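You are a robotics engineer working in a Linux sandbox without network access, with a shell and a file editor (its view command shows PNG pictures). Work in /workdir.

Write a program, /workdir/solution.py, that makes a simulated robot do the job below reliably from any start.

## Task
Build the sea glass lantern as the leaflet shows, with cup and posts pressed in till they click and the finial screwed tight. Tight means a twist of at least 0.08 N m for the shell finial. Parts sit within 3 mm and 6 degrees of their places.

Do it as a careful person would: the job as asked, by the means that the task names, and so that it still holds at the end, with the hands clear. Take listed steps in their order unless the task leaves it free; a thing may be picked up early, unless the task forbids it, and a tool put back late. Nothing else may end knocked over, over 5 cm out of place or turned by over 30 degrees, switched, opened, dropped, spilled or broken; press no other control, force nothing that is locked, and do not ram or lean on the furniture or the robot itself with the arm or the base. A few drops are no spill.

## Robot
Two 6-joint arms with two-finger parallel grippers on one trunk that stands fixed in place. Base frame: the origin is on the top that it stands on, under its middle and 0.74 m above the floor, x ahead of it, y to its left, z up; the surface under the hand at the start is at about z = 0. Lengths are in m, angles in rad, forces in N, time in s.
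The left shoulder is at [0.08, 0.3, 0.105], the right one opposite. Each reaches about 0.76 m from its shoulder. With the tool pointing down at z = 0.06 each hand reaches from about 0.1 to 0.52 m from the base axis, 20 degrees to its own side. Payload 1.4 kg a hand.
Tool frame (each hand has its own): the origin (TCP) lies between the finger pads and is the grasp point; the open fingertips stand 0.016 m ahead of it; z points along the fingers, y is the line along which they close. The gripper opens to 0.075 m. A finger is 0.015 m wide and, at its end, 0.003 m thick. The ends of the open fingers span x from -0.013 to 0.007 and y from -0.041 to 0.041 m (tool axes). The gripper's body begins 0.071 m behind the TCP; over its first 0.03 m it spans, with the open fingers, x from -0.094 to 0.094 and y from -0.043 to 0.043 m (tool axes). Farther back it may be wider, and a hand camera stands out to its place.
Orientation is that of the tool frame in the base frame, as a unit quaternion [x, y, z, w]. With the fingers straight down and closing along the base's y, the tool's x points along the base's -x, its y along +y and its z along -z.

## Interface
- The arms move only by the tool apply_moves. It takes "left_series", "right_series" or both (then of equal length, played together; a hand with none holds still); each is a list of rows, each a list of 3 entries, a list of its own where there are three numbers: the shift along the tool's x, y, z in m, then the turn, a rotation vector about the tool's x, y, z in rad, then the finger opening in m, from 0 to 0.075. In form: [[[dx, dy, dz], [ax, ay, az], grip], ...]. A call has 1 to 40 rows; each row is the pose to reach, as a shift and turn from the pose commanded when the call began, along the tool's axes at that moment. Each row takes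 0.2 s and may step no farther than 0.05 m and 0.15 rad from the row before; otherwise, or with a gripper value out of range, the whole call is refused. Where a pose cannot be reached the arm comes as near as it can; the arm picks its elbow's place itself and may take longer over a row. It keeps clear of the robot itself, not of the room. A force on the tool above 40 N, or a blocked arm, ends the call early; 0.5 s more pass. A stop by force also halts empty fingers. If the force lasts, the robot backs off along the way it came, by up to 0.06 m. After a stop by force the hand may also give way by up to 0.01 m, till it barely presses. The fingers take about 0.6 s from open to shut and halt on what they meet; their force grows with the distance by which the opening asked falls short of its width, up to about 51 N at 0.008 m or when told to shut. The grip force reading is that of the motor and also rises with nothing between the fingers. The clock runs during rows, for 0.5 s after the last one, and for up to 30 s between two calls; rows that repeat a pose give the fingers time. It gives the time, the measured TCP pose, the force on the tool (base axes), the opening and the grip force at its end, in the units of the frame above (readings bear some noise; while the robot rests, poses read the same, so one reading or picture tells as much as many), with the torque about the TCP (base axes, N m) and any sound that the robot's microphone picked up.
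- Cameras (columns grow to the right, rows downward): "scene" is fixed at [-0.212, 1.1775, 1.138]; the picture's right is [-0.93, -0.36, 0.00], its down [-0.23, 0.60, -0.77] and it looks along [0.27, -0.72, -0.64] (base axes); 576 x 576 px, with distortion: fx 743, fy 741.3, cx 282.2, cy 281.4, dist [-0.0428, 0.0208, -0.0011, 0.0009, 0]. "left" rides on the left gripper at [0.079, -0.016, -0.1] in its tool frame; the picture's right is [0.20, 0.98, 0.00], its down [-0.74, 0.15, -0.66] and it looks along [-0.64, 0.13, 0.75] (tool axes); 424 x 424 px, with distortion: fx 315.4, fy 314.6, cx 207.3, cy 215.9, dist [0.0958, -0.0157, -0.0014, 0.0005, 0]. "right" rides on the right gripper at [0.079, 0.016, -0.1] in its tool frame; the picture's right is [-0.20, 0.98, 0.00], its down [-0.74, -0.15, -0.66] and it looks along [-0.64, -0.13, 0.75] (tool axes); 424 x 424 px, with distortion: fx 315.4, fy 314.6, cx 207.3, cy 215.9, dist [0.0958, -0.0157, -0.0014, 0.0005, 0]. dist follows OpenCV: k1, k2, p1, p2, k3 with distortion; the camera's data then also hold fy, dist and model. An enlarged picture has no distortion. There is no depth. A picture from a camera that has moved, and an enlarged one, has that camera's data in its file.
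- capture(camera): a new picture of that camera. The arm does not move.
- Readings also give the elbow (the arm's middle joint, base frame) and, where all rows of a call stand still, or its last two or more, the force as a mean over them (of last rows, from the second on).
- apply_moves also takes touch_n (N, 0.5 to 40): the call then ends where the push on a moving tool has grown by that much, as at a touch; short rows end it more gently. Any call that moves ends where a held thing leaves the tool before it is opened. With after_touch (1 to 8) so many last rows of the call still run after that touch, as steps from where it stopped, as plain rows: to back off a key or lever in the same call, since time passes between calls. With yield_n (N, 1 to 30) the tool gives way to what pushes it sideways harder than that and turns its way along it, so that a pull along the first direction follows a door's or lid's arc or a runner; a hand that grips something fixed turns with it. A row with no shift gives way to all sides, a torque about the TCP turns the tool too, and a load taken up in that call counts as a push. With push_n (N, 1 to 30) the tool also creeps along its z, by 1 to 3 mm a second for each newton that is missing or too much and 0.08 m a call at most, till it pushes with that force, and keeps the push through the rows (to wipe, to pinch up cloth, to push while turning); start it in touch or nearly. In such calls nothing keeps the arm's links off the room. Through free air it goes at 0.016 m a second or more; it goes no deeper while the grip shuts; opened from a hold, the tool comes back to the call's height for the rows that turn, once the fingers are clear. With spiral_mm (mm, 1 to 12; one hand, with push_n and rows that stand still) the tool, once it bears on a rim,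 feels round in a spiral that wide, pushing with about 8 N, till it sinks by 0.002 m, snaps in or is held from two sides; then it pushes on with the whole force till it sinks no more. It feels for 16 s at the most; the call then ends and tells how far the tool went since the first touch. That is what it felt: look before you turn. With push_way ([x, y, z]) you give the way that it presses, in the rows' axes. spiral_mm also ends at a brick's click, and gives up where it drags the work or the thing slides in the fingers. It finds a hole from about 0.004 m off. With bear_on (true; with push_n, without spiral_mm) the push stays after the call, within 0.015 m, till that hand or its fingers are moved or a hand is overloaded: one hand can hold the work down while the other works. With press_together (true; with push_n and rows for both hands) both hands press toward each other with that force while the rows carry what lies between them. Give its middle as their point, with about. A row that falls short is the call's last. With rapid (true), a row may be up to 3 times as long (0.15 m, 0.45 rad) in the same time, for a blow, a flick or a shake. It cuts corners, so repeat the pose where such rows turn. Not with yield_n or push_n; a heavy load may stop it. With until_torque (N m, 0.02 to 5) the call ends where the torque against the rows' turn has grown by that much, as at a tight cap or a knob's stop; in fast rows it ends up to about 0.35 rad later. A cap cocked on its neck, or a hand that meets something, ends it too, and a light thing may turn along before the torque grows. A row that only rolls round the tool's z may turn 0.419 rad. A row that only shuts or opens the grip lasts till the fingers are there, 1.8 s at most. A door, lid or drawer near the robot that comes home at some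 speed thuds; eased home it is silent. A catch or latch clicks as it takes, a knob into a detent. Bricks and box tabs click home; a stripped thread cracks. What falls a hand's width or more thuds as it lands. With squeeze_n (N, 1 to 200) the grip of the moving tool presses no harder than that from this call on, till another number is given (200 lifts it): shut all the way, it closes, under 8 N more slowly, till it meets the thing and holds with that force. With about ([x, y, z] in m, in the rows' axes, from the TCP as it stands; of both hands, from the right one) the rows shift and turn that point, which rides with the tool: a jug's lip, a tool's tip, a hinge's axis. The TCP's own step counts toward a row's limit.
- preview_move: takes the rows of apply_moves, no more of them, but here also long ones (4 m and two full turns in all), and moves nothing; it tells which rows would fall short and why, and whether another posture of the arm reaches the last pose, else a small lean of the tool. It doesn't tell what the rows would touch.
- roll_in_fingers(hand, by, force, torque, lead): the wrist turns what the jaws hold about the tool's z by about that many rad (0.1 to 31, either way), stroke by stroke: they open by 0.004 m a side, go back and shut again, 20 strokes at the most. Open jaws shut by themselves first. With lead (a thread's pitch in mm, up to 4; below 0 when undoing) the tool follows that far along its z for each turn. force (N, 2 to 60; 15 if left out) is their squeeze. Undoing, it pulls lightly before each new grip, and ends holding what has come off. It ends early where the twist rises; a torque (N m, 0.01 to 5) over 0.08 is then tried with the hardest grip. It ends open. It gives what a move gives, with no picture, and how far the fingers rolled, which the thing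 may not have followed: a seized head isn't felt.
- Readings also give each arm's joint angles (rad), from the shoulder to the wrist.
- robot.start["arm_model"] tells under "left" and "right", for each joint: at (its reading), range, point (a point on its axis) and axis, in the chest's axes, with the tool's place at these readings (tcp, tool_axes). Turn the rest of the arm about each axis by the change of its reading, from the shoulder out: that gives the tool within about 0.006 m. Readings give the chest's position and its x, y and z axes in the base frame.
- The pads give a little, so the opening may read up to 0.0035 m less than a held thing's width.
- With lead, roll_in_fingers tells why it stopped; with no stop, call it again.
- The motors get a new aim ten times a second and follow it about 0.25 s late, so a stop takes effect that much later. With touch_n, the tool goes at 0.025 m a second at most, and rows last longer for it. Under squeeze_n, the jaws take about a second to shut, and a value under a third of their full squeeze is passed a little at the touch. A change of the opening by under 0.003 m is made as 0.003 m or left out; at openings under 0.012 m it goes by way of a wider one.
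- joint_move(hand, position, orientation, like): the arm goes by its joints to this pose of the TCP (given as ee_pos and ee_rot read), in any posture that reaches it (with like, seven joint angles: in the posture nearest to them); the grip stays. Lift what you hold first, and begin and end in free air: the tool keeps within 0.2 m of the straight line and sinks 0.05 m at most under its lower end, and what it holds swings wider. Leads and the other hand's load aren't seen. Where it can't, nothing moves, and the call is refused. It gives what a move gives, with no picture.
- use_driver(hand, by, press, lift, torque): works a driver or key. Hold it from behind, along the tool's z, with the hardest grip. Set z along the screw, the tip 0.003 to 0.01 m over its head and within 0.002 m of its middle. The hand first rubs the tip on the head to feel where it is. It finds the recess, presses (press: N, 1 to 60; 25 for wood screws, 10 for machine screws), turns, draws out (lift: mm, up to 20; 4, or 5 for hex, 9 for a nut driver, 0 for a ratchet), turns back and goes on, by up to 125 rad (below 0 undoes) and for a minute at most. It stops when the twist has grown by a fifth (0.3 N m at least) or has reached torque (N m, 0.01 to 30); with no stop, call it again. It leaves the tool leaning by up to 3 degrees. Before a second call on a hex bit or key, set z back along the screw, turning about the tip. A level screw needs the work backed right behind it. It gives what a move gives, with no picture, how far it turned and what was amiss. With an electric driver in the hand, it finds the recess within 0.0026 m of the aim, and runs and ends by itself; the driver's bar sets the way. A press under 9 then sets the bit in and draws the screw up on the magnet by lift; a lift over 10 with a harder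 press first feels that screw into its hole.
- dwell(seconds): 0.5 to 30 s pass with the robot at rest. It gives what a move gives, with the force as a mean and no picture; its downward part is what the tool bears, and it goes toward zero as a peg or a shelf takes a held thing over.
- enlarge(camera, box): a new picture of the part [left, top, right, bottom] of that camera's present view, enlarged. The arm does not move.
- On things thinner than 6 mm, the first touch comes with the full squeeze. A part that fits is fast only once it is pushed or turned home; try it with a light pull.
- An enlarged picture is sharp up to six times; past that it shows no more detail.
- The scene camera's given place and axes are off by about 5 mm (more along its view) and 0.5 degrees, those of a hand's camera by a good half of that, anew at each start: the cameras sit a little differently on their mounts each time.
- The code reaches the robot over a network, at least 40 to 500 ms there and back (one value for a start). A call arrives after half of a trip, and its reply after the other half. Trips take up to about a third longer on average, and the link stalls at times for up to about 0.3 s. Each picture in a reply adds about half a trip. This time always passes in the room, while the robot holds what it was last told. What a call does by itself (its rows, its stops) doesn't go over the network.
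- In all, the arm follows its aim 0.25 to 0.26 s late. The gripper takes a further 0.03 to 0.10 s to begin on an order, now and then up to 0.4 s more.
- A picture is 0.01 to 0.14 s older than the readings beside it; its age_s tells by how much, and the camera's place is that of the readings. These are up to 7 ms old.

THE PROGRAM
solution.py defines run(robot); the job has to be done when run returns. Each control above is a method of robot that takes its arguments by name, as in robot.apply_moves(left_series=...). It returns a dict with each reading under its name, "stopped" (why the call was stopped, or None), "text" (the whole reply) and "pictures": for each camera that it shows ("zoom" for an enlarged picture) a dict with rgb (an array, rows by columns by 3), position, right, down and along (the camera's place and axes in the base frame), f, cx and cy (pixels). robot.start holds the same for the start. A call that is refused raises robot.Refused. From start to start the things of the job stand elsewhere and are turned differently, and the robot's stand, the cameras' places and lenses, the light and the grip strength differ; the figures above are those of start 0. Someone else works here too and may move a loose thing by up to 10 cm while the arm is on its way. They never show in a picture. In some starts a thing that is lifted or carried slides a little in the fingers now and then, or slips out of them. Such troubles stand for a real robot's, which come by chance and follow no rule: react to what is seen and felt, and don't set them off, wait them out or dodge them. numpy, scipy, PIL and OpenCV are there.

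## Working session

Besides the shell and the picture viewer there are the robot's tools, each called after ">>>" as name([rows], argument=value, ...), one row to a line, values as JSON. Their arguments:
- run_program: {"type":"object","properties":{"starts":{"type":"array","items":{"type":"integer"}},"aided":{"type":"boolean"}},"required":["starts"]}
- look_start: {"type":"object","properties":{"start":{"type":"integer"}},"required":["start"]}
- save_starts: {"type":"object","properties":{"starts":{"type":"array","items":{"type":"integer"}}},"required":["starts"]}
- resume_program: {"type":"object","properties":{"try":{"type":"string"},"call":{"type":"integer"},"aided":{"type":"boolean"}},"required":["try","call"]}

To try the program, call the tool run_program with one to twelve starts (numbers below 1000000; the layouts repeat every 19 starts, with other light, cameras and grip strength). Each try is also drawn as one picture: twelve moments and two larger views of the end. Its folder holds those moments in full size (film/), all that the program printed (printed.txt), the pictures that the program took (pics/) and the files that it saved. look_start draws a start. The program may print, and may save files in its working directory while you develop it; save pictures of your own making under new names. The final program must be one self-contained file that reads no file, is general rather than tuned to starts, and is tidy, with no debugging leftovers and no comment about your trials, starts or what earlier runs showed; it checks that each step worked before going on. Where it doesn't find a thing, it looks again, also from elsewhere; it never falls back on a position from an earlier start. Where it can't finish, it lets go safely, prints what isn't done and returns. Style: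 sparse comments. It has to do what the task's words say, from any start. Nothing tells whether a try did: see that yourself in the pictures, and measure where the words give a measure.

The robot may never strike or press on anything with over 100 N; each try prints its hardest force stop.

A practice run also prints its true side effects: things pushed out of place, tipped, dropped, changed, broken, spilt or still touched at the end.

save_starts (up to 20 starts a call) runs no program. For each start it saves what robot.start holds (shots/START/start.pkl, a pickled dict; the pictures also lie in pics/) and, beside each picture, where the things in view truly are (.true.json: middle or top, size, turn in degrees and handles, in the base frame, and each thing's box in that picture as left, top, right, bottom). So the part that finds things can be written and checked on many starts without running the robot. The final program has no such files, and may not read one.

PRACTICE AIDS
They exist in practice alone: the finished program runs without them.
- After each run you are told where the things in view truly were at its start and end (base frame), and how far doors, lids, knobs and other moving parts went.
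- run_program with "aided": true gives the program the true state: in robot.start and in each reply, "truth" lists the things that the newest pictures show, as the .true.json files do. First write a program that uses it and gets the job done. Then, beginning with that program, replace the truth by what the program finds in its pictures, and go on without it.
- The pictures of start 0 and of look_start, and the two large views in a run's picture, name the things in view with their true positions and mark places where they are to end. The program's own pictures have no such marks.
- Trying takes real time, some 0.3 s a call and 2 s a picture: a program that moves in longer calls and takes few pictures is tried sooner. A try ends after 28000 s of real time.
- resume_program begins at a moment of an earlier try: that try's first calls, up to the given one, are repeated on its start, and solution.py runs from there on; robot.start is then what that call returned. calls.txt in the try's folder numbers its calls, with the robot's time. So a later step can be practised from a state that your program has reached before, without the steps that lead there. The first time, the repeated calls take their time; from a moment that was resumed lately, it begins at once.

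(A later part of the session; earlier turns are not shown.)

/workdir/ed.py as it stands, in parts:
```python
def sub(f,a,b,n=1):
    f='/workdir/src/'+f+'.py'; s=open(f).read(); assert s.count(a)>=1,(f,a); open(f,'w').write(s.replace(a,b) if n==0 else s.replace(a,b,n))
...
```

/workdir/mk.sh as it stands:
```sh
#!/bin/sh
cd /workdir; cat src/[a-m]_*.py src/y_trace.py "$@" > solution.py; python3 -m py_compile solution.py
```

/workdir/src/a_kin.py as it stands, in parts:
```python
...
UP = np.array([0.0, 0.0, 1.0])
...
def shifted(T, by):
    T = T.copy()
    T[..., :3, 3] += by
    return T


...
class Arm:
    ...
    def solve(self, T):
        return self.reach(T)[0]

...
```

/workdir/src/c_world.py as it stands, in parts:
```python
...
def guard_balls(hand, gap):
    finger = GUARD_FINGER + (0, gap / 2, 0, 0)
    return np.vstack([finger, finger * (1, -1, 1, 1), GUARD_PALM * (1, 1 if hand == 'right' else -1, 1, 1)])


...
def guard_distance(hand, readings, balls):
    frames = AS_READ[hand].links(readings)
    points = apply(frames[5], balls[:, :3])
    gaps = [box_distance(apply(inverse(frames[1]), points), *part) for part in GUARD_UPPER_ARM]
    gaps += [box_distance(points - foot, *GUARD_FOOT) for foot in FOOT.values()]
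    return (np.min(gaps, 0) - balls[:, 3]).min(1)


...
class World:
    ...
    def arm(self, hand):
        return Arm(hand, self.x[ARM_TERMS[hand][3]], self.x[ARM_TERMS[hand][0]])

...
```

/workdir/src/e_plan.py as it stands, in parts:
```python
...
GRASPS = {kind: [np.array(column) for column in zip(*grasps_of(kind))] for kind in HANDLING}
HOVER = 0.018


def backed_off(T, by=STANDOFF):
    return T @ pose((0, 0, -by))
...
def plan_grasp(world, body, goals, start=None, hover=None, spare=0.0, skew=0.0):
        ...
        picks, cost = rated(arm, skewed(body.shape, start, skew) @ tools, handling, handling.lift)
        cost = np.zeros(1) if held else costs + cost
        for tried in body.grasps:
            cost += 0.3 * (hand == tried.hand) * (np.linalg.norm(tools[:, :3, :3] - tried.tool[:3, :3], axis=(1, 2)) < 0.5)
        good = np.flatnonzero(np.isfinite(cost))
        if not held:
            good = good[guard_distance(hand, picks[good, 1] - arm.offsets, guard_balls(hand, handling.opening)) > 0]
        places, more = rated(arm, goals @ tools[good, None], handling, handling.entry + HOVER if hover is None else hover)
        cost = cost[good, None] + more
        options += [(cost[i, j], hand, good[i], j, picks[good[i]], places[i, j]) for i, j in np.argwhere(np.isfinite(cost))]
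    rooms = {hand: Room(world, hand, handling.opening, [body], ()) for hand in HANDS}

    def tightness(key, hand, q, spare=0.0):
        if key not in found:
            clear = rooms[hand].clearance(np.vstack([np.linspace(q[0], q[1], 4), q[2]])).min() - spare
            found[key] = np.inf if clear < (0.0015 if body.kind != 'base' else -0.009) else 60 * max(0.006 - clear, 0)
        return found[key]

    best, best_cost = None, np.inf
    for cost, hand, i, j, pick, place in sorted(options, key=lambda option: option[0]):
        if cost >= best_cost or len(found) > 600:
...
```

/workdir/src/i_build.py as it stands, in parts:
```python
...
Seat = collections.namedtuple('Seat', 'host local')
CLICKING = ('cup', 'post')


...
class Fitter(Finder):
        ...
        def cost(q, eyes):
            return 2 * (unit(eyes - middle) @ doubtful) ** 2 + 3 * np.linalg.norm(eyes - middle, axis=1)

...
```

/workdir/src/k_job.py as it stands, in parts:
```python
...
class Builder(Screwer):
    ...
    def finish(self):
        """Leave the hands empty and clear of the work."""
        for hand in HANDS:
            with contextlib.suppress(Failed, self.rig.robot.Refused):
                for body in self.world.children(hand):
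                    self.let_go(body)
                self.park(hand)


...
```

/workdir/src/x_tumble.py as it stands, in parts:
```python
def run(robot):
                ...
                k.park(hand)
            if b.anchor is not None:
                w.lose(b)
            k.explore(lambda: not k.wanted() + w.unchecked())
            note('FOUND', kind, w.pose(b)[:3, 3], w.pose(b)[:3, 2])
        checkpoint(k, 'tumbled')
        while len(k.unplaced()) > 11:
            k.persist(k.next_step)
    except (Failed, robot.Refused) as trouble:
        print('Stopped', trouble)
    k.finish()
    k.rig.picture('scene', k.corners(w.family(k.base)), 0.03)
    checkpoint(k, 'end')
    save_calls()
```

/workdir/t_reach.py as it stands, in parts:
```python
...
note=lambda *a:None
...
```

>>> run_program(starts=[57,58,60,63,64,66])

```text
start 57: the program ran to its end; ended at 413 s after 257 calls; force stops 0; side effects: none; picture: runs/031_start57/film.png
truly, at the start (base frame, m): lantern base middle [0.213, 0.05, 0.017], turned 94.0 degrees; sea glass pane middle [0.327, -0.299, 0.057], turned -26.0 degrees; sea glass pane middle [0.292, -0.371, 0.057], turned -26.0 degrees; sea glass pane middle [0.31, -0.335, 0.057], turned -26.0 degrees; sea glass pane middle [0.275, -0.407, 0.057], turned -26.0 degrees; votive candle middle [0.386, 0.297, 0.025], turned 121.0 degrees; top frame middle [0.193, 0.246, 0.006], turned 1.0 degrees; lantern roof middle [0.216, -0.125, 0.03], turned -54.0 degrees; corner post middle [0.413, 0.197, 0.07], turned -90.0 degrees; corner post middle [0.413, 0.147, 0.07], turned -90.0 degrees; corner post middle [0.413, 0.097, 0.07], turned -90.0 degrees; corner post middle [0.413, 0.047, 0.07], turned -90.0 degrees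; candle cup middle [0.445, -0.032, 0.012], turned 79.0 degrees; shell finial middle [0.441, -0.13, 0.014], turned 75.0 degrees; pane block middle [0.301, -0.353, 0.013], turned -116.0 degrees; post block middle [0.413, 0.122, 0.014], turned -90.0 degrees
truly, at the end (base frame, m): lantern base middle [0.198, 0.056, 0.017], turned 113.0 degrees; sea glass pane middle [0.327, -0.299, 0.057], turned -26.0 degrees; sea glass pane middle [0.292, -0.371, 0.057], turned -26.0 degrees; sea glass pane middle [0.31, -0.335, 0.057], turned -26.0 degrees; sea glass pane middle [0.275, -0.407, 0.057], turned -26.0 degrees; votive candle middle [0.199, 0.055, 0.062], turned 92.0 degrees; top frame middle [0.193, 0.246, 0.006], turned 1.0 degrees; lantern roof middle [0.216, -0.125, 0.03], turned -54.0 degrees; corner post middle [0.413, 0.197, 0.07], turned -90.0 degrees; corner post middle [0.413, 0.097, 0.07], turned -90.0 degrees; corner post middle [0.413, 0.047, 0.07], turned -90.0 degrees; candle cup middle [0.198, 0.056, 0.038], turned -74.0 degrees; shell finial middle [0.441, -0.13, 0.014], turned 75.0 degrees; pane block middle [0.301, -0.353, 0.013], turned -116.0 degrees; post block middle [0.413, 0.122, 0.014], turned -90.0 degrees; lantern leaflet middle [0.619, -0.09, 0.133], turned -90.0 degrees

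start 58: the program ran to its end; ended at 428 s after 224 calls; force stops 0; side effects: none; picture: runs/031_start58/film.png
truly, at the start (base frame, m): lantern base middle [0.331, -0.098, 0.017], turned -101.0 degrees; sea glass pane middle [0.449, -0.323, 0.057], turned 1.0 degrees; sea glass pane middle [0.451, -0.403, 0.057], turned 1.0 degrees; sea glass pane middle [0.45, -0.363, 0.057], turned 1.0 degrees; sea glass pane middle [0.452, -0.443, 0.057], turned 1.0 degrees; votive candle middle [0.317, 0.035, 0.025], turned -177.0 degrees; top frame middle [0.294, 0.229, 0.006], turned 45.0 degrees; lantern roof middle [0.322, -0.347, 0.03], turned 0.0 degrees; corner post middle [0.461, 0.186, 0.07], turned -100.0 degrees; corner post middle [0.453, 0.137, 0.07], turned -100.0 degrees; corner post middle [0.444, 0.088, 0.07], turned -100.0 degrees; corner post middle [0.435, 0.039, 0.07], turned -100.0 degrees; candle cup middle [0.152, 0.011, 0.012], turned 44.0 degrees; shell finial middle [0.315, -0.475, 0.014], turned 107.0 degrees; post block middle [0.448, 0.112, 0.014], turned -100.0 degrees; pane block middle [0.451, -0.383, 0.013], turned -89.0 degrees
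truly, at the end (base frame, m): lantern base middle [0.331, -0.098, 0.017], turned -101.0 degrees; sea glass pane middle [0.449, -0.323, 0.057], turned 1.0 degrees; sea glass pane middle [0.451, -0.403, 0.057], turned 1.0 degrees; sea glass pane middle [0.45, -0.363, 0.057], turned 1.0 degrees; sea glass pane middle [0.452, -0.443, 0.057], turned 1.0 degrees; votive candle middle [0.332, -0.097, 0.062], turned -160.0 degrees; top frame middle [0.294, 0.229, 0.006], turned 45.0 degrees; lantern roof middle [0.322, -0.347, 0.03], turned 0.0 degrees; corner post middle [0.461, 0.186, 0.07], turned -100.0 degrees; corner post middle [0.453, 0.137, 0.07], turned -100.0 degrees; corner post middle [0.444, 0.088, 0.07], turned -100.0 degrees; corner post middle [0.435, 0.039, 0.07], turned -100.0 degrees; candle cup middle [0.331, -0.098, 0.038], turned -66.0 degrees; shell finial middle [0.315, -0.475, 0.014], turned 107.0 degrees; pane block middle [0.451, -0.383, 0.013], turned -89.0 degrees; post block middle [0.448, 0.112, 0.014], turned -100.0 degrees

start 60: the program ran to its end; ended at 321 s after 190 calls; force stops 0; side effects: none; picture: runs/031_start60/film.png
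truly, at the start (base frame, m): lantern base middle [0.184, -0.022, 0.017], turned -82.0 degrees; sea glass pane middle [0.425, -0.232, 0.057], turned -9.0 degrees; sea glass pane middle [0.412, -0.311, 0.057], turned -9.0 degrees; sea glass pane middle [0.419, -0.271, 0.057], turned -9.0 degrees; sea glass pane middle [0.406, -0.35, 0.057], turned -9.0 degrees; votive candle middle [0.16, 0.22, 0.025], turned 99.0 degrees; top frame middle [0.219, 0.346, 0.006], turned 151.0 degrees; lantern roof middle [0.402, -0.033, 0.03], turned 85.0 degrees; corner post middle [0.456, 0.254, 0.07], turned -109.0 degrees; corner post middle [0.44, 0.206, 0.07], turned -109.0 degrees; corner post middle [0.424, 0.159, 0.07], turned -109.0 degrees; corner post middle [0.408, 0.111, 0.07], turned -109.0 degrees; candle cup middle [0.292, 0.125, 0.012], turned -119.0 degrees; shell finial middle [0.292, -0.211, 0.014], turned -61.0 degrees; pane block middle [0.416, -0.291, 0.013], turned -99.0 degrees; post block middle [0.432, 0.182, 0.014], turned -109.0 degrees
truly, at the end (base frame, m): lantern base middle [0.196, -0.034, 0.017], turned -74.0 degrees; sea glass pane middle [0.425, -0.232, 0.057], turned -9.0 degrees; sea glass pane middle [0.412, -0.311, 0.057], turned -9.0 degrees; sea glass pane middle [0.419, -0.271, 0.057], turned -9.0 degrees; sea glass pane middle [0.406, -0.35, 0.057], turned -9.0 degrees; votive candle middle [0.196, -0.034, 0.062], turned 26.0 degrees; top frame middle [0.219, 0.346, 0.006], turned 151.0 degrees; lantern roof middle [0.402, -0.033, 0.03], turned 85.0 degrees; corner post middle [0.456, 0.254, 0.07], turned -109.0 degrees; corner post middle [0.44, 0.206, 0.07], turned -109.0 degrees; corner post middle [0.424, 0.159, 0.07], turned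 -109.0 degrees; corner post middle [0.408, 0.111, 0.07], turned -109.0 degrees; candle cup middle [0.196, -0.034, 0.038], turned 177.0 degrees; shell finial middle [0.292, -0.211, 0.014], turned -61.0 degrees; pane block middle [0.416, -0.291, 0.013], turned -99.0 degrees; post block middle [0.432, 0.182, 0.014], turned -109.0 degrees

start 63: the program ran to its end; ended at 353 s after 205 calls; force stops 0; side effects: none; picture: runs/031_start63/film.png
truly, at the start (base frame, m): lantern base middle [0.297, 0.06, 0.017], turned 152.0 degrees; sea glass pane middle [0.447, -0.183, 0.057], turned -22.0 degrees; sea glass pane middle [0.417, -0.258, 0.057], turned -22.0 degrees; sea glass pane middle [0.432, -0.221, 0.057], turned -22.0 degrees; sea glass pane middle [0.402, -0.295, 0.057], turned -22.0 degrees; votive candle middle [0.19, 0.216, 0.025], turned 116.0 degrees; top frame middle [0.21, 0.405, 0.006], turned 66.0 degrees; lantern roof middle [0.209, -0.153, 0.03], turned -172.0 degrees; corner post middle [0.415, 0.38, 0.07], turned -117.0 degrees; corner post middle [0.393, 0.335, 0.07], turned -117.0 degrees; corner post middle [0.37, 0.291, 0.07], turned -117.0 degrees; corner post middle [0.348, 0.246, 0.07], turned -117.0 degrees; candle cup middle [0.467, -0.041, 0.012], turned 111.0 degrees; shell finial middle [0.565, -0.286, 0.014], turned -55.0 degrees; pane block middle [0.425, -0.239, 0.013], turned -112.0 degrees; post block middle [0.381, 0.313, 0.014], turned -117.0 degrees
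truly, at the end (base frame, m): lantern base middle [0.284, 0.043, 0.017], turned 111.0 degrees; sea glass pane middle [0.447, -0.183, 0.057], turned -22.0 degrees; sea glass pane middle [0.417, -0.258, 0.057], turned -22.0 degrees; sea glass pane middle [0.432, -0.221, 0.057], turned -22.0 degrees; sea glass pane middle [0.402, -0.295, 0.057], turned -22.0 degrees; votive candle middle [0.284, 0.043, 0.062], turned -162.0 degrees; top frame middle [0.21, 0.405, 0.006], turned 66.0 degrees; lantern roof middle [0.209, -0.153, 0.03], turned -172.0 degrees; corner post middle [0.415, 0.38, 0.07], turned -117.0 degrees; corner post middle [0.393, 0.335, 0.07], turned -117.0 degrees; corner post middle [0.37, 0.291, 0.07], turned -117.0 degrees; candle cup middle [0.284, 0.043, 0.038], turned 148.0 degrees; shell finial middle [0.565, -0.286, 0.014], turned -55.0 degrees; post block middle [0.381, 0.313, 0.014], turned -117.0 degrees; pane block middle [0.425, -0.239, 0.013], turned -112.0 degrees

start 64: the program ran to its end; ended at 390 s after 230 calls; force stops 0; side effects: none; picture: runs/031_start64/film.png
truly, at the start (base frame, m): lantern base middle [0.158, -0.079, 0.017], turned -10.0 degrees; sea glass pane middle [0.366, -0.308, 0.057], turned 6.0 degrees; sea glass pane middle [0.374, -0.388, 0.057], turned 6.0 degrees; sea glass pane middle [0.37, -0.348, 0.057], turned 6.0 degrees; sea glass pane middle [0.378, -0.428, 0.057], turned 6.0 degrees; votive candle middle [0.509, 0.174, 0.025], turned -62.0 degrees; top frame middle [0.187, 0.149, 0.006], turned -48.0 degrees; lantern roof middle [0.23, -0.299, 0.03], turned 10.0 degrees; corner post middle [0.393, 0.286, 0.07], turned -100.0 degrees; corner post middle [0.384,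 0.237, 0.07], turned -100.0 degrees; corner post middle [0.376, 0.188, 0.07], turned -100.0 degrees; corner post middle [0.368, 0.138, 0.07], turned -100.0 degrees; candle cup middle [0.424, 0.023, 0.012], turned 92.0 degrees; shell finial middle [0.356, -0.176, 0.014], turned -21.0 degrees; pane block middle [0.372, -0.368, 0.013], turned -84.0 degrees; post block middle [0.38, 0.212, 0.014], turned -100.0 degrees
truly, at the end (base frame, m): lantern base middle [0.184, -0.062, 0.017], turned 17.0 degrees; sea glass pane middle [0.366, -0.308, 0.057], turned 6.0 degrees; sea glass pane middle [0.374, -0.388, 0.057], turned 6.0 degrees; sea glass pane middle [0.37, -0.348, 0.057], turned 6.0 degrees; sea glass pane middle [0.378, -0.428, 0.057], turned 6.0 degrees; votive candle middle [0.184, -0.063, 0.062], turned -130.0 degrees; top frame middle [0.187, 0.149, 0.006], turned -48.0 degrees; lantern roof middle [0.23, -0.299, 0.03], turned 10.0 degrees; corner post middle [0.393, 0.286, 0.07], turned -99.0 degrees; corner post middle [0.384, 0.237, 0.07], turned -99.0 degrees; corner post middle [0.376, 0.188, 0.07], turned -99.0 degrees; corner post middle [0.368, 0.138, 0.07], turned -99.0 degrees; candle cup middle [0.184, -0.062, 0.038], turned -121.0 degrees; shell finial middle [0.356, -0.176, 0.014], turned -21.0 degrees; pane block middle [0.372, -0.368, 0.013], turned -84.0 degrees; post block middle [0.38, 0.212, 0.014], turned -99.0 degrees

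start 66: the program ran to its end; ended at 329 s after 191 calls; force stops 0; side effects: none; picture: runs/031_start66/film.png
truly, at the start (base frame, m): lantern base middle [0.284, -0.199, 0.017], turned 84.0 degrees; sea glass pane middle [0.36, -0.345, 0.057], turned 0.0 degrees; sea glass pane middle [0.36, -0.425, 0.057], turned 0.0 degrees; sea glass pane middle [0.36, -0.385, 0.057], turned 0.0 degrees; sea glass pane middle [0.361, -0.465, 0.057], turned 0.0 degrees; votive candle middle [0.386, -0.028, 0.025], turned 43.0 degrees; top frame middle [0.228, 0.206, 0.006], turned 30.0 degrees; lantern roof middle [0.206, -0.368, 0.03], turned 113.0 degrees; corner post middle [0.424, 0.238, 0.07], turned -106.0 degrees; corner post middle [0.41, 0.19, 0.07], turned -106.0 degrees; corner post middle [0.396, 0.142, 0.07], turned -106.0 degrees; corner post middle [0.382, 0.094, 0.07], turned -106.0 degrees; candle cup middle [0.27, -0.016, 0.012], turned 174.0 degrees; shell finial middle [0.603, -0.475, 0.014], turned -172.0 degrees; post block middle [0.403, 0.166, 0.014], turned -106.0 degrees; pane block middle [0.36, -0.405, 0.013], turned -90.0 degrees
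truly, at the end (base frame, m): lantern base middle [0.283, -0.14, 0.017], turned 93.0 degrees; sea glass pane middle [0.36, -0.345, 0.057], turned 0.0 degrees; sea glass pane middle [0.36, -0.425, 0.057], turned 0.0 degrees; sea glass pane middle [0.36, -0.385, 0.057], turned 0.0 degrees; sea glass pane middle [0.361, -0.465, 0.057], turned 0.0 degrees; votive candle middle [0.283, -0.14, 0.062], turned 24.0 degrees; top frame middle [0.228, 0.206, 0.006], turned 30.0 degrees; lantern roof middle [0.206, -0.368, 0.03], turned 113.0 degrees; corner post middle [0.41, 0.19, 0.07], turned -106.0 degrees; corner post middle [0.396, 0.142, 0.07], turned -106.0 degrees; corner post middle [0.382, 0.094, 0.07], turned -106.0 degrees; candle cup middle [0.283, -0.14, 0.038], turned 60.0 degrees; shell finial middle [0.603, -0.475, 0.014], turned -172.0 degrees; pane block middle [0.36, -0.405, 0.013], turned -90.0 degrees; post block middle [0.403, 0.166, 0.014], turned -106.0 degrees
```

```bash
cd /workdir && for s in 57 58 60 63 64 66; do echo "== $s"; grep -E "TUMBLE|FOUND|TROUBLE|RECOVER|CUT|thud|wick|relay|^ *[0-9]+ take" runs/031_start$s/log.txt | cut -c1-140; done; ls runs/031_start57 | grep -v '^s[0-9]' ; ls runs/031_start57/pics | tail -3; ls runs/031_start57/film
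```

```text
== 57
  84 TUMBLE cup 1 [ 0.45 -0.03  0.  ] True
  84 take cup left tilt 40 [-0.99  0.97  1.09  1.04  0.69 -1.64] 
 113 FOUND cup [ 0.46 -0.03  0.02] [-0.97 -0.24 -0.  ]
 113 TUMBLE candle 1 [0.39 0.3  0.  ] True
 113 take candle left tilt 50 [ 0.21 -0.11  2.48  0.07 -0.54 -0.54] 
 138    wick 0.091540426
 138 FOUND candle [0.39 0.27 0.02] [-0.15  0.99 -0.  ]
 140 take base left tilt 0 [-1.28  0.37  1.74  1.03 -0.01 -0.23] 
 159 take cup left tilt 45 [-0.99  0.71  1.59  0.52  0.73 -2.03] 
 188    call 74 left CUT out of reach left hand out of reach, approached as far as the arm can: row 2 (row 2: the arm would meet the robot's
 191 TROUBLE the cup did not click
 251 TROUBLE the cup was not where it should be
 251 RECOVER cup left [0.2  0.06 0.05]
 280 take cup left tilt 0 [ 0.44 -0.05  2.3   0.89  0.    0.06] 
 310 take candle left tilt 35 [ 0.43  0.48  1.89  0.96 -0.58  1.24] 
== 58
  85 TUMBLE cup 1 [0.18 0.02 0.  ] True
  85 take cup left tilt 40 [-0.75  0.26  2.27  0.67 -0.7   1.49] 
 103 TUMBLE cup 2 [ 0.18 -0.1   0.  ] True
 103 take cup right tilt 50 [ 1.06 -0.12  2.53 -0.03  0.48  0.43] 
 178 FOUND cup [ 0.18 -0.1   0.02] [-0. -0. -1.]
 178 TUMBLE candle 1 [0.32 0.03 0.  ] True
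 178 take candle right tilt 50 [ 1.08  0.17  2.19  0.03 -0.46 -0.45] 
 209    wick 0.9098043
 209 FOUND candle [0.34 0.02 0.02] [-0.93  0.37 -0.  ]
 215 relay cup [0.38 0.31 0.02] [-0. -1.  0.]
 215 take cup left tilt 45 [-1.24  0.15  2.28 -0.07 -0.1  -0.09] 
 239 take cup right tilt 52 [1.06 1.11 0.72 0.43 0.24 0.52] 
 274 take candle right tilt 30 [ 1.26  0.63  1.57  0.98 -0.51  1.5 ] 
== 60
 101 TUMBLE cup 1 [0.3  0.14 0.  ] True
 101 take cup left tilt 45 [-0.77 -0.29  2.68  0.03  0.3   0.33] 
 137 FOUND cup [0.3  0.13 0.02] [-0.04  1.    0.  ]
 137 TUMBLE candle 1 [0.22 0.34 0.  ] False
 146 FOUND candle [ 0.16  0.22 -0.  ] [0. 0. 1.]
 148 take base left tilt 0 [-1.38  0.27  1.89  0.99 -0.01 -0.05] 
 171 take cup left tilt 35 [-0.07  0.03  2.44  0.61 -0.61  1.7 ] 
 216 take candle left tilt 5 [-0.53 -0.46  2.53  1.    0.03  0.52] 
== 63
   0    call 1 left CUT out of reach left hand out of reach, approached as far as the arm can: row 2 (row 2: joint 4 at its end (1 is at the
 148 TUMBLE cup 1 [0.26 0.26 0.  ] False
 158 FOUND cup [ 0.47 -0.04 -0.  ] [-0. -0.  1.]
 158 TUMBLE candle 1 [0.42 0.02 0.  ] True
 158 take candle left tilt 45 [ 0.38  0.07  2.55  0.98 -0.67  0.92] 
 162 TUMBLE astray
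 181 FOUND candle [0.27 0.23 0.  ] [0. 0. 1.]
 182 take base left tilt 0 [-0.92  0.42  1.7   1.03 -0.01  0.43] 
 209 take cup right tilt 10 [ 0.58  0.88  0.98  1.12 -0.01 -0.09] 
 252 take candle left tilt 10 [-0.34 -0.04  2.23  1.01 -0.18 -1.79] 
== 64
 128 TUMBLE cup 1 [0.43 0.02 0.  ] True
 128 take cup left tilt 40 [-0.94  0.71  1.57  0.75  0.68 -1.76] 
 149 TUMBLE cup 2 [0.3  0.22 0.  ] False
 161 FOUND cup [0.44 0.02 0.02] [-1.    0.07 -0.  ]
 161 TUMBLE candle 1 [0.34 0.06 0.  ] True
 161 take candle left tilt 50 [ 0.07  0.74  1.58  0.65 -0.86  1.81] 
 191    wick 0.7061175
 191 FOUND candle [0.36 0.05 0.02] [-0.99  0.15 -0.  ]
 192 take base right tilt 0 [ 0.65 -0.06  2.26  0.95  0.01 -0.82] 
 214 take cup right tilt 52 [ 0.83  0.42  1.92  0.03 -0.52 -0.81] 
 253 take candle left tilt 40 [-0.83  0.14  2.21  0.23  0.41  0.56] 
== 66
 105 TUMBLE cup 1 [ 0.27 -0.01  0.  ] True
 105 take cup left tilt 45 [-1.    0.08  2.35 -0.06  0.13  0.15] 
 125 TUMBLE astray
 134 FOUND cup [ 0.3 -0.   0. ] [-0.  0.  1.]
 134 TUMBLE candle 1 [0.3 0.1 0. ] True
 134 take candle left tilt 50 [-0.76  0.31  2.06 -0.09 -0.05 -0.02] 
 163    wick 0.8129897
 163 FOUND candle [0.32 0.11 0.02] [-0.83 -0.56  0.  ]
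 164 take base right tilt 0 [ 0.09  0.22  1.97  0.96  0.   -0.2 ] 
 182 take cup right tilt 0 [ 0.88  0.66  1.37  1.11  0.01 -0.11] 
 211 take candle left tilt 30 [-1.09  0.33  2.05  0.83  0.5  -1.44] 
calls.pkl
calls.txt
ck_end.pkl
ck_trouble146.pkl
ck_trouble189.pkl
ck_tumbled.pkl
film
film.png
log.txt
pics
printed.txt
solution.py
289_zoom.png
291_zoom.json
291_zoom.png
00_0s.png
01_29s.png
02_53s.png
03_82s.png
04_106s.png
05_127s.png
06_160s.png
07_186s.png
08_237s.png
09_294s.png
10_333s.png
11_413s.png
```

```bash
cd /workdir && cat > endpics.py <<'EOF'
import sys, glob, cv2, numpy as np
run, size = sys.argv[1], int(sys.argv[2]) if len(sys.argv) > 2 else 380
cols = int(sys.argv[3]) if len(sys.argv) > 3 else 4
ims = []
for d in sorted(glob.glob(f'runs/{run}_start*'), key=lambda d: int(d.split('start')[-1])):
    f = sorted(glob.glob(d + '/pics/*.png'), key=lambda f: int(f.split('/')[-1].split('_')[0]))[-1]
    im = cv2.resize(cv2.imread(f), (size, size), interpolation=cv2.INTER_AREA)
    cv2.putText(im, d.split('start')[-1], (4, 18), 0, 0.6, (0, 255, 255), 2)
    ims.append(im)
while len(ims) % cols: ims.append(np.zeros_like(ims[0]))
cv2.imwrite('pics/v.png', np.vstack([np.hstack(ims[k:k + cols]) for k in range(0, len(ims), cols)]))
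EOF
python3 endpics.py 031 400 3; sed -n '/159 take cup/,/280 take cup/p' runs/031_start57/log.txt | cut -c1-260 | grep -v " see " | head -70
```

```text
 159 take cup left tilt 45 [-0.99  0.71  1.59  0.52  0.73 -2.03] 
 166    miss [ 1.18 -0.28 -1.11  1.43  0.39 -1.36] gap 45.9 40.0
 168    hover [-1.08 -0.46  2.54  0.29  0.12  0.13] tilt 45
 174    sight left [True, True] [ -5.4    4.08  22.01  34.14  18.91 -12.53] +-0.78
 178    sight left [True, True] [-1.11  3.54  8.9  13.46  0.04  1.12] +-0.53
 181    aimed [-0.47  0.08  8.58  1.14  2.87 -1.98]
 182    down to 5.0 [ 1.28  0.4   5.35  2.25 -4.34  3.74] [-1.9, 0.4, 3.0]
 183    down to 2.5 [-0.26  0.09  2.4  -0.56  3.06  1.52] [-0.2, -0.2, 1.9]
 185    down to 0.0 [ 0.48 -0.24  1.96 -2.34  1.79  3.28] [-1.3, 1.1, 5.4]
 188    call 74 left CUT out of reach left hand out of reach, approached as far as the arm can: row 2 (row 2: the arm would meet the robot's body; short by 0.011 m and 0.035 rad)
 191 TROUBLE the cup did not click
 191 CHECKPOINT trouble146 call 146
 191    hover [-1.08 -0.46  2.55  0.27  0.12  0.12] tilt 45
 194    anchored [ -0.53 -11.47 -15.25  -0.19   3.88  -1.37]
 195    sight left [True, True] [-0.66 -0.75 20.33 17.71 15.75  4.78] +-0.72
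 198    sight left [True, True] [-0.54  2.97  9.44 11.66  3.88  0.68] +-0.51
 203    aimed [ 0.02  0.09  9.2  -2.12  1.35  1.06]
 205    down to 5.0 [  1.06  -2.57   7.75 -11.98  -6.16   3.1 ] [-0.4, 0.8, 4.8]
 206    down to 2.5 [  1.9   -3.47   7.52 -15.83  -8.17  -1.  ] [-3.1, 1.2, 5.2]
 214    sight left [True, True] [-0.13  0.66  9.06 17.91 10.22  1.21] +-0.59
 217    aimed [ 0.02  0.18 10.01 -4.06 -1.69  0.79]
 218    down to 5.0 [ 0.16  0.24  6.87  1.13 -4.49  0.73] [-2.6, 5.2, 5.7]
 220    down to 2.5 [ 0.05  0.08  6.93 -1.15  1.68 -0.59] [-4.5, 3.3, 9.7]
 221    down to 0.0 [  1.29  -0.56   5.63  -2.85 -11.86   3.32] [-3.8, 7.0, 12.0]
 226    sight left [True, True] [-2.1   1.87 10.53 46.74 24.68 -1.62] +-0.63
 236    aimed [-2.    0.63  7.8   7.28  4.23  2.96]
 238    down to 5.0 [-1.85  0.37  7.38  4.83  4.77 -6.62] [-4.0, 3.7, 10.4]
 239    down to 2.5 [-0.45  0.22  6.11  1.86 -1.22 -1.14] [-4.6, 7.5, 12.0]
 241    down to 0.0 [ -0.    -0.55   4.05  -1.75 -10.38   2.96] [-4.2, 7.6, 14.8]
 246    again cup 0.62 n109 s16 False
 246    sight left [True, False] [ 0.11 -0.15 10.89  6.5   2.63  3.94] +-1.73
 250    again cup 0.72 n60 s18 False
 250    sight left [True, False] [ 0.42 -0.68 10.37  5.68  0.65  2.86] +-1.70
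 251 TROUBLE the cup was not where it should be
 251 CHECKPOINT trouble189 call 189
 251 RECOVER cup left [0.2  0.06 0.05]
 265    edge 77 scene -0.5810000000000002
 266    candidate 78 scene cup 0.107 0.217 0.27 n 60 s 3 colour 0.00 shown 0.88 False
 267    candidate 79 scene cup 0.682 -0.596 0.25 n 181 s 5 colour 0.16 shown 1.00 False
 273 explore right [0.22 0.34 0.02] ['cup'] []
 273    edge 80 right None
 274    candidate 81 right cup 0.225 0.378 0.91 n 310 s 1 colour 0.79 shown 1.00 True
 278 explore right [0.22 0.38 0.01] [] ['cup']
 280    closer 83 right cup 0.95 n289 s1 OK
 280    edge 82 right None
 280 take cup left tilt 0 [ 0.44 -0.05  2.3   0.89  0.    0.06] 
```

View /workdir/pics/v.png

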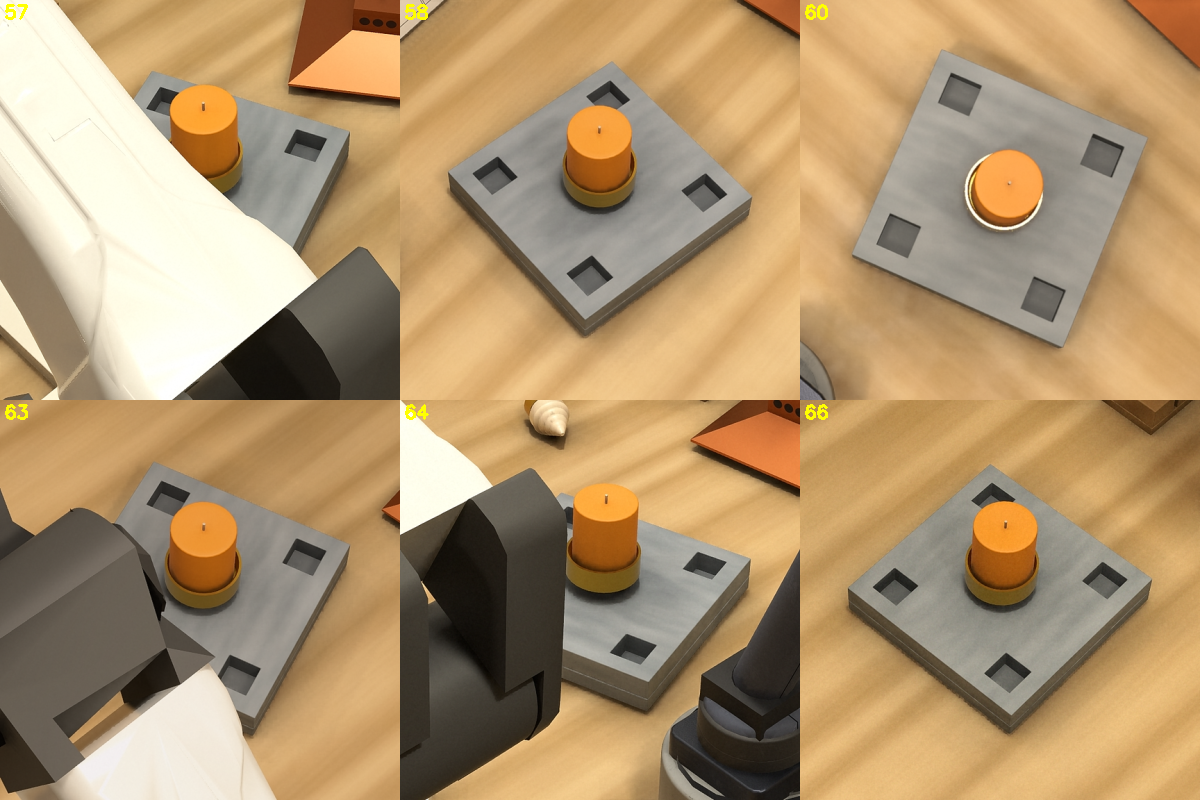

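```bash
cd /workdir && cat ed.py && python3 - <<'EOF'
from ed import *
sub('e_plan', """        cost = cost[good, None] + more
""", """        cost = cost[good, None] + more
        if body.kind in CLICKING:
            pressed = arm.solve(shifted(goals @ tools[good, None], -PRESS_DEPTH * UP)) - arm.offsets
            cost += 3 * (guard_distance(hand, pressed.reshape(-1, 6), guard_balls(hand, handling.width)) < 0).reshape(cost.shape)
""")
sub('e_plan', """HOVER = 0.018
""", """HOVER = 0.018
# These parts are pressed in by aiming this far below their seats.
CLICKING, PRESS_DEPTH = ('cup', 'post'), 0.03
""")
sub('i_build', """CLICKING = ('cup', 'post')
""", "")
sub('k_job', """    except (Failed, robot.Refused) as trouble:
        left""", """    except Exception as trouble:
        note(__import__('traceback').format_exc())  # DEBUG
        left""")
sub('k_job', """            with contextlib.suppress(Failed, self.rig.robot.Refused):
                for body""", """            with contextlib.suppress(Exception):
                for body""")
EOF
cat t_reach.py | head -50
```

```text
def sub(f,a,b,n=1):
    f='/workdir/src/'+f+'.py'; s=open(f).read(); assert s.count(a)>=1,(f,a); open(f,'w').write(s.replace(a,b) if n==0 else s.replace(a,b,n))
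def between(f,a,b,new):
    f='/workdir/src/'+f+'.py'; s=open(f).read(); i=s.index(a); j=s.index(b,i) if b else len(s); open(f,'w').write(s[:i]+new+s[j:])
exec(open('lib.py').read())
note=lambda *a:None
moved=float(sys.argv[1]); rng=np.random.default_rng(int(sys.argv[2]))
for s in (map(int,sys.argv[3:]) if sys.argv[3:] else range(19)):
    st=pickle.load(open(f'shots/{s}/start.pkl','rb')); w=World(st); fill(w,s)
    for h in HANDS: w.x[ARM_TERMS[h][0]]=rng.normal(0,ARM_SPREAD[0]*0.8); w.x[ARM_TERMS[h][3][:3]]=rng.normal(0,0.004,3)
    if w.all('leaflet')[0].anchor is None: w.put(w.all('leaflet')[0],flat_pose(0.615,-0.045),spread(0,0,0,0))
    for b in w.kit: b.checked=True
    for h in HANDS: w.q[h]=home(h)
    w.wall=-0.485 if s in (6,10,11,13,16,18) else -0.58
    k=Builder.__new__(Builder); k.world=w
    if w.missing(): print(s,'missing',[str(b) for b in w.missing()]); 
    for b in w.missing():
        w.put(b,flat_pose(2,2),spread(0,0,0,0))
    base=k.base; stand=next(filter(k.serves,k.stands()[:40]),None)
    if stand is None: print(s,'NO STAND'); continue
    w.put(base,stand,spread(0,0,0,0)); out=[]
    for kind in ('cup','candle','post','pane','frame','roof','finial'):
        for b,L in zip(w.all(kind),seats_on_base(kind)):
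            if kind not in('post','pane') and w.pose(b)[0,3]<1:
                if moved:
                    T=w.pose(b)
                    for _ in range(100):
                        d=rng.uniform(0.04,moved)*unit(np.r_[rng.normal(size=2),0]); mid=apply(T,b.shape.middle)*(1,1,0)+d
                        if k.vacant(mid[None]+0.01*UP,b.shape.radius+0.012,b,foot=0.06)[0] and mid[0]>0.1: break
                    else: d=0*d
                    w.put(b,shifted(T,d),spread(0,0,0,0))
                goals=variants(b.shape,stand@seats_on_base(kind))[0]; t=time.time()
                g=plan_grasp(w,b,goals); res=g and g.hand[0]
                if not g:
                    got=[]; k.take=lambda b,g:got.append(g); k.set_down=lambda b,r:None
                    try: k.relay(b,goals); res='relay'+got[0].hand[0]
                    except Failed as e: res='FAIL'+str(w.pose(b)[:2,3].round(3))
                out.append(f'{kind}:{res}'+('(%.0fs)'%(time.time()-t) if time.time()-t>8 else ''))
            w.put(b,L,spread(0,0,0,0),base)
    print(s,*out,flush=True)
```

```bash
cd /workdir && ./mk.sh && time OMP_NUM_THREADS=1 python3 t_reach.py 0 1 0 3 6
```

```text
0 cup:r candle:l frame:l roof:l finial:r
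3 cup:l candle:l frame:l roof:l finial:relayr
6 cup:r candle:l frame:l roof:l finial:relayr
real	0m6.484s
user	0m6.189s
sys	0m0.264s
```

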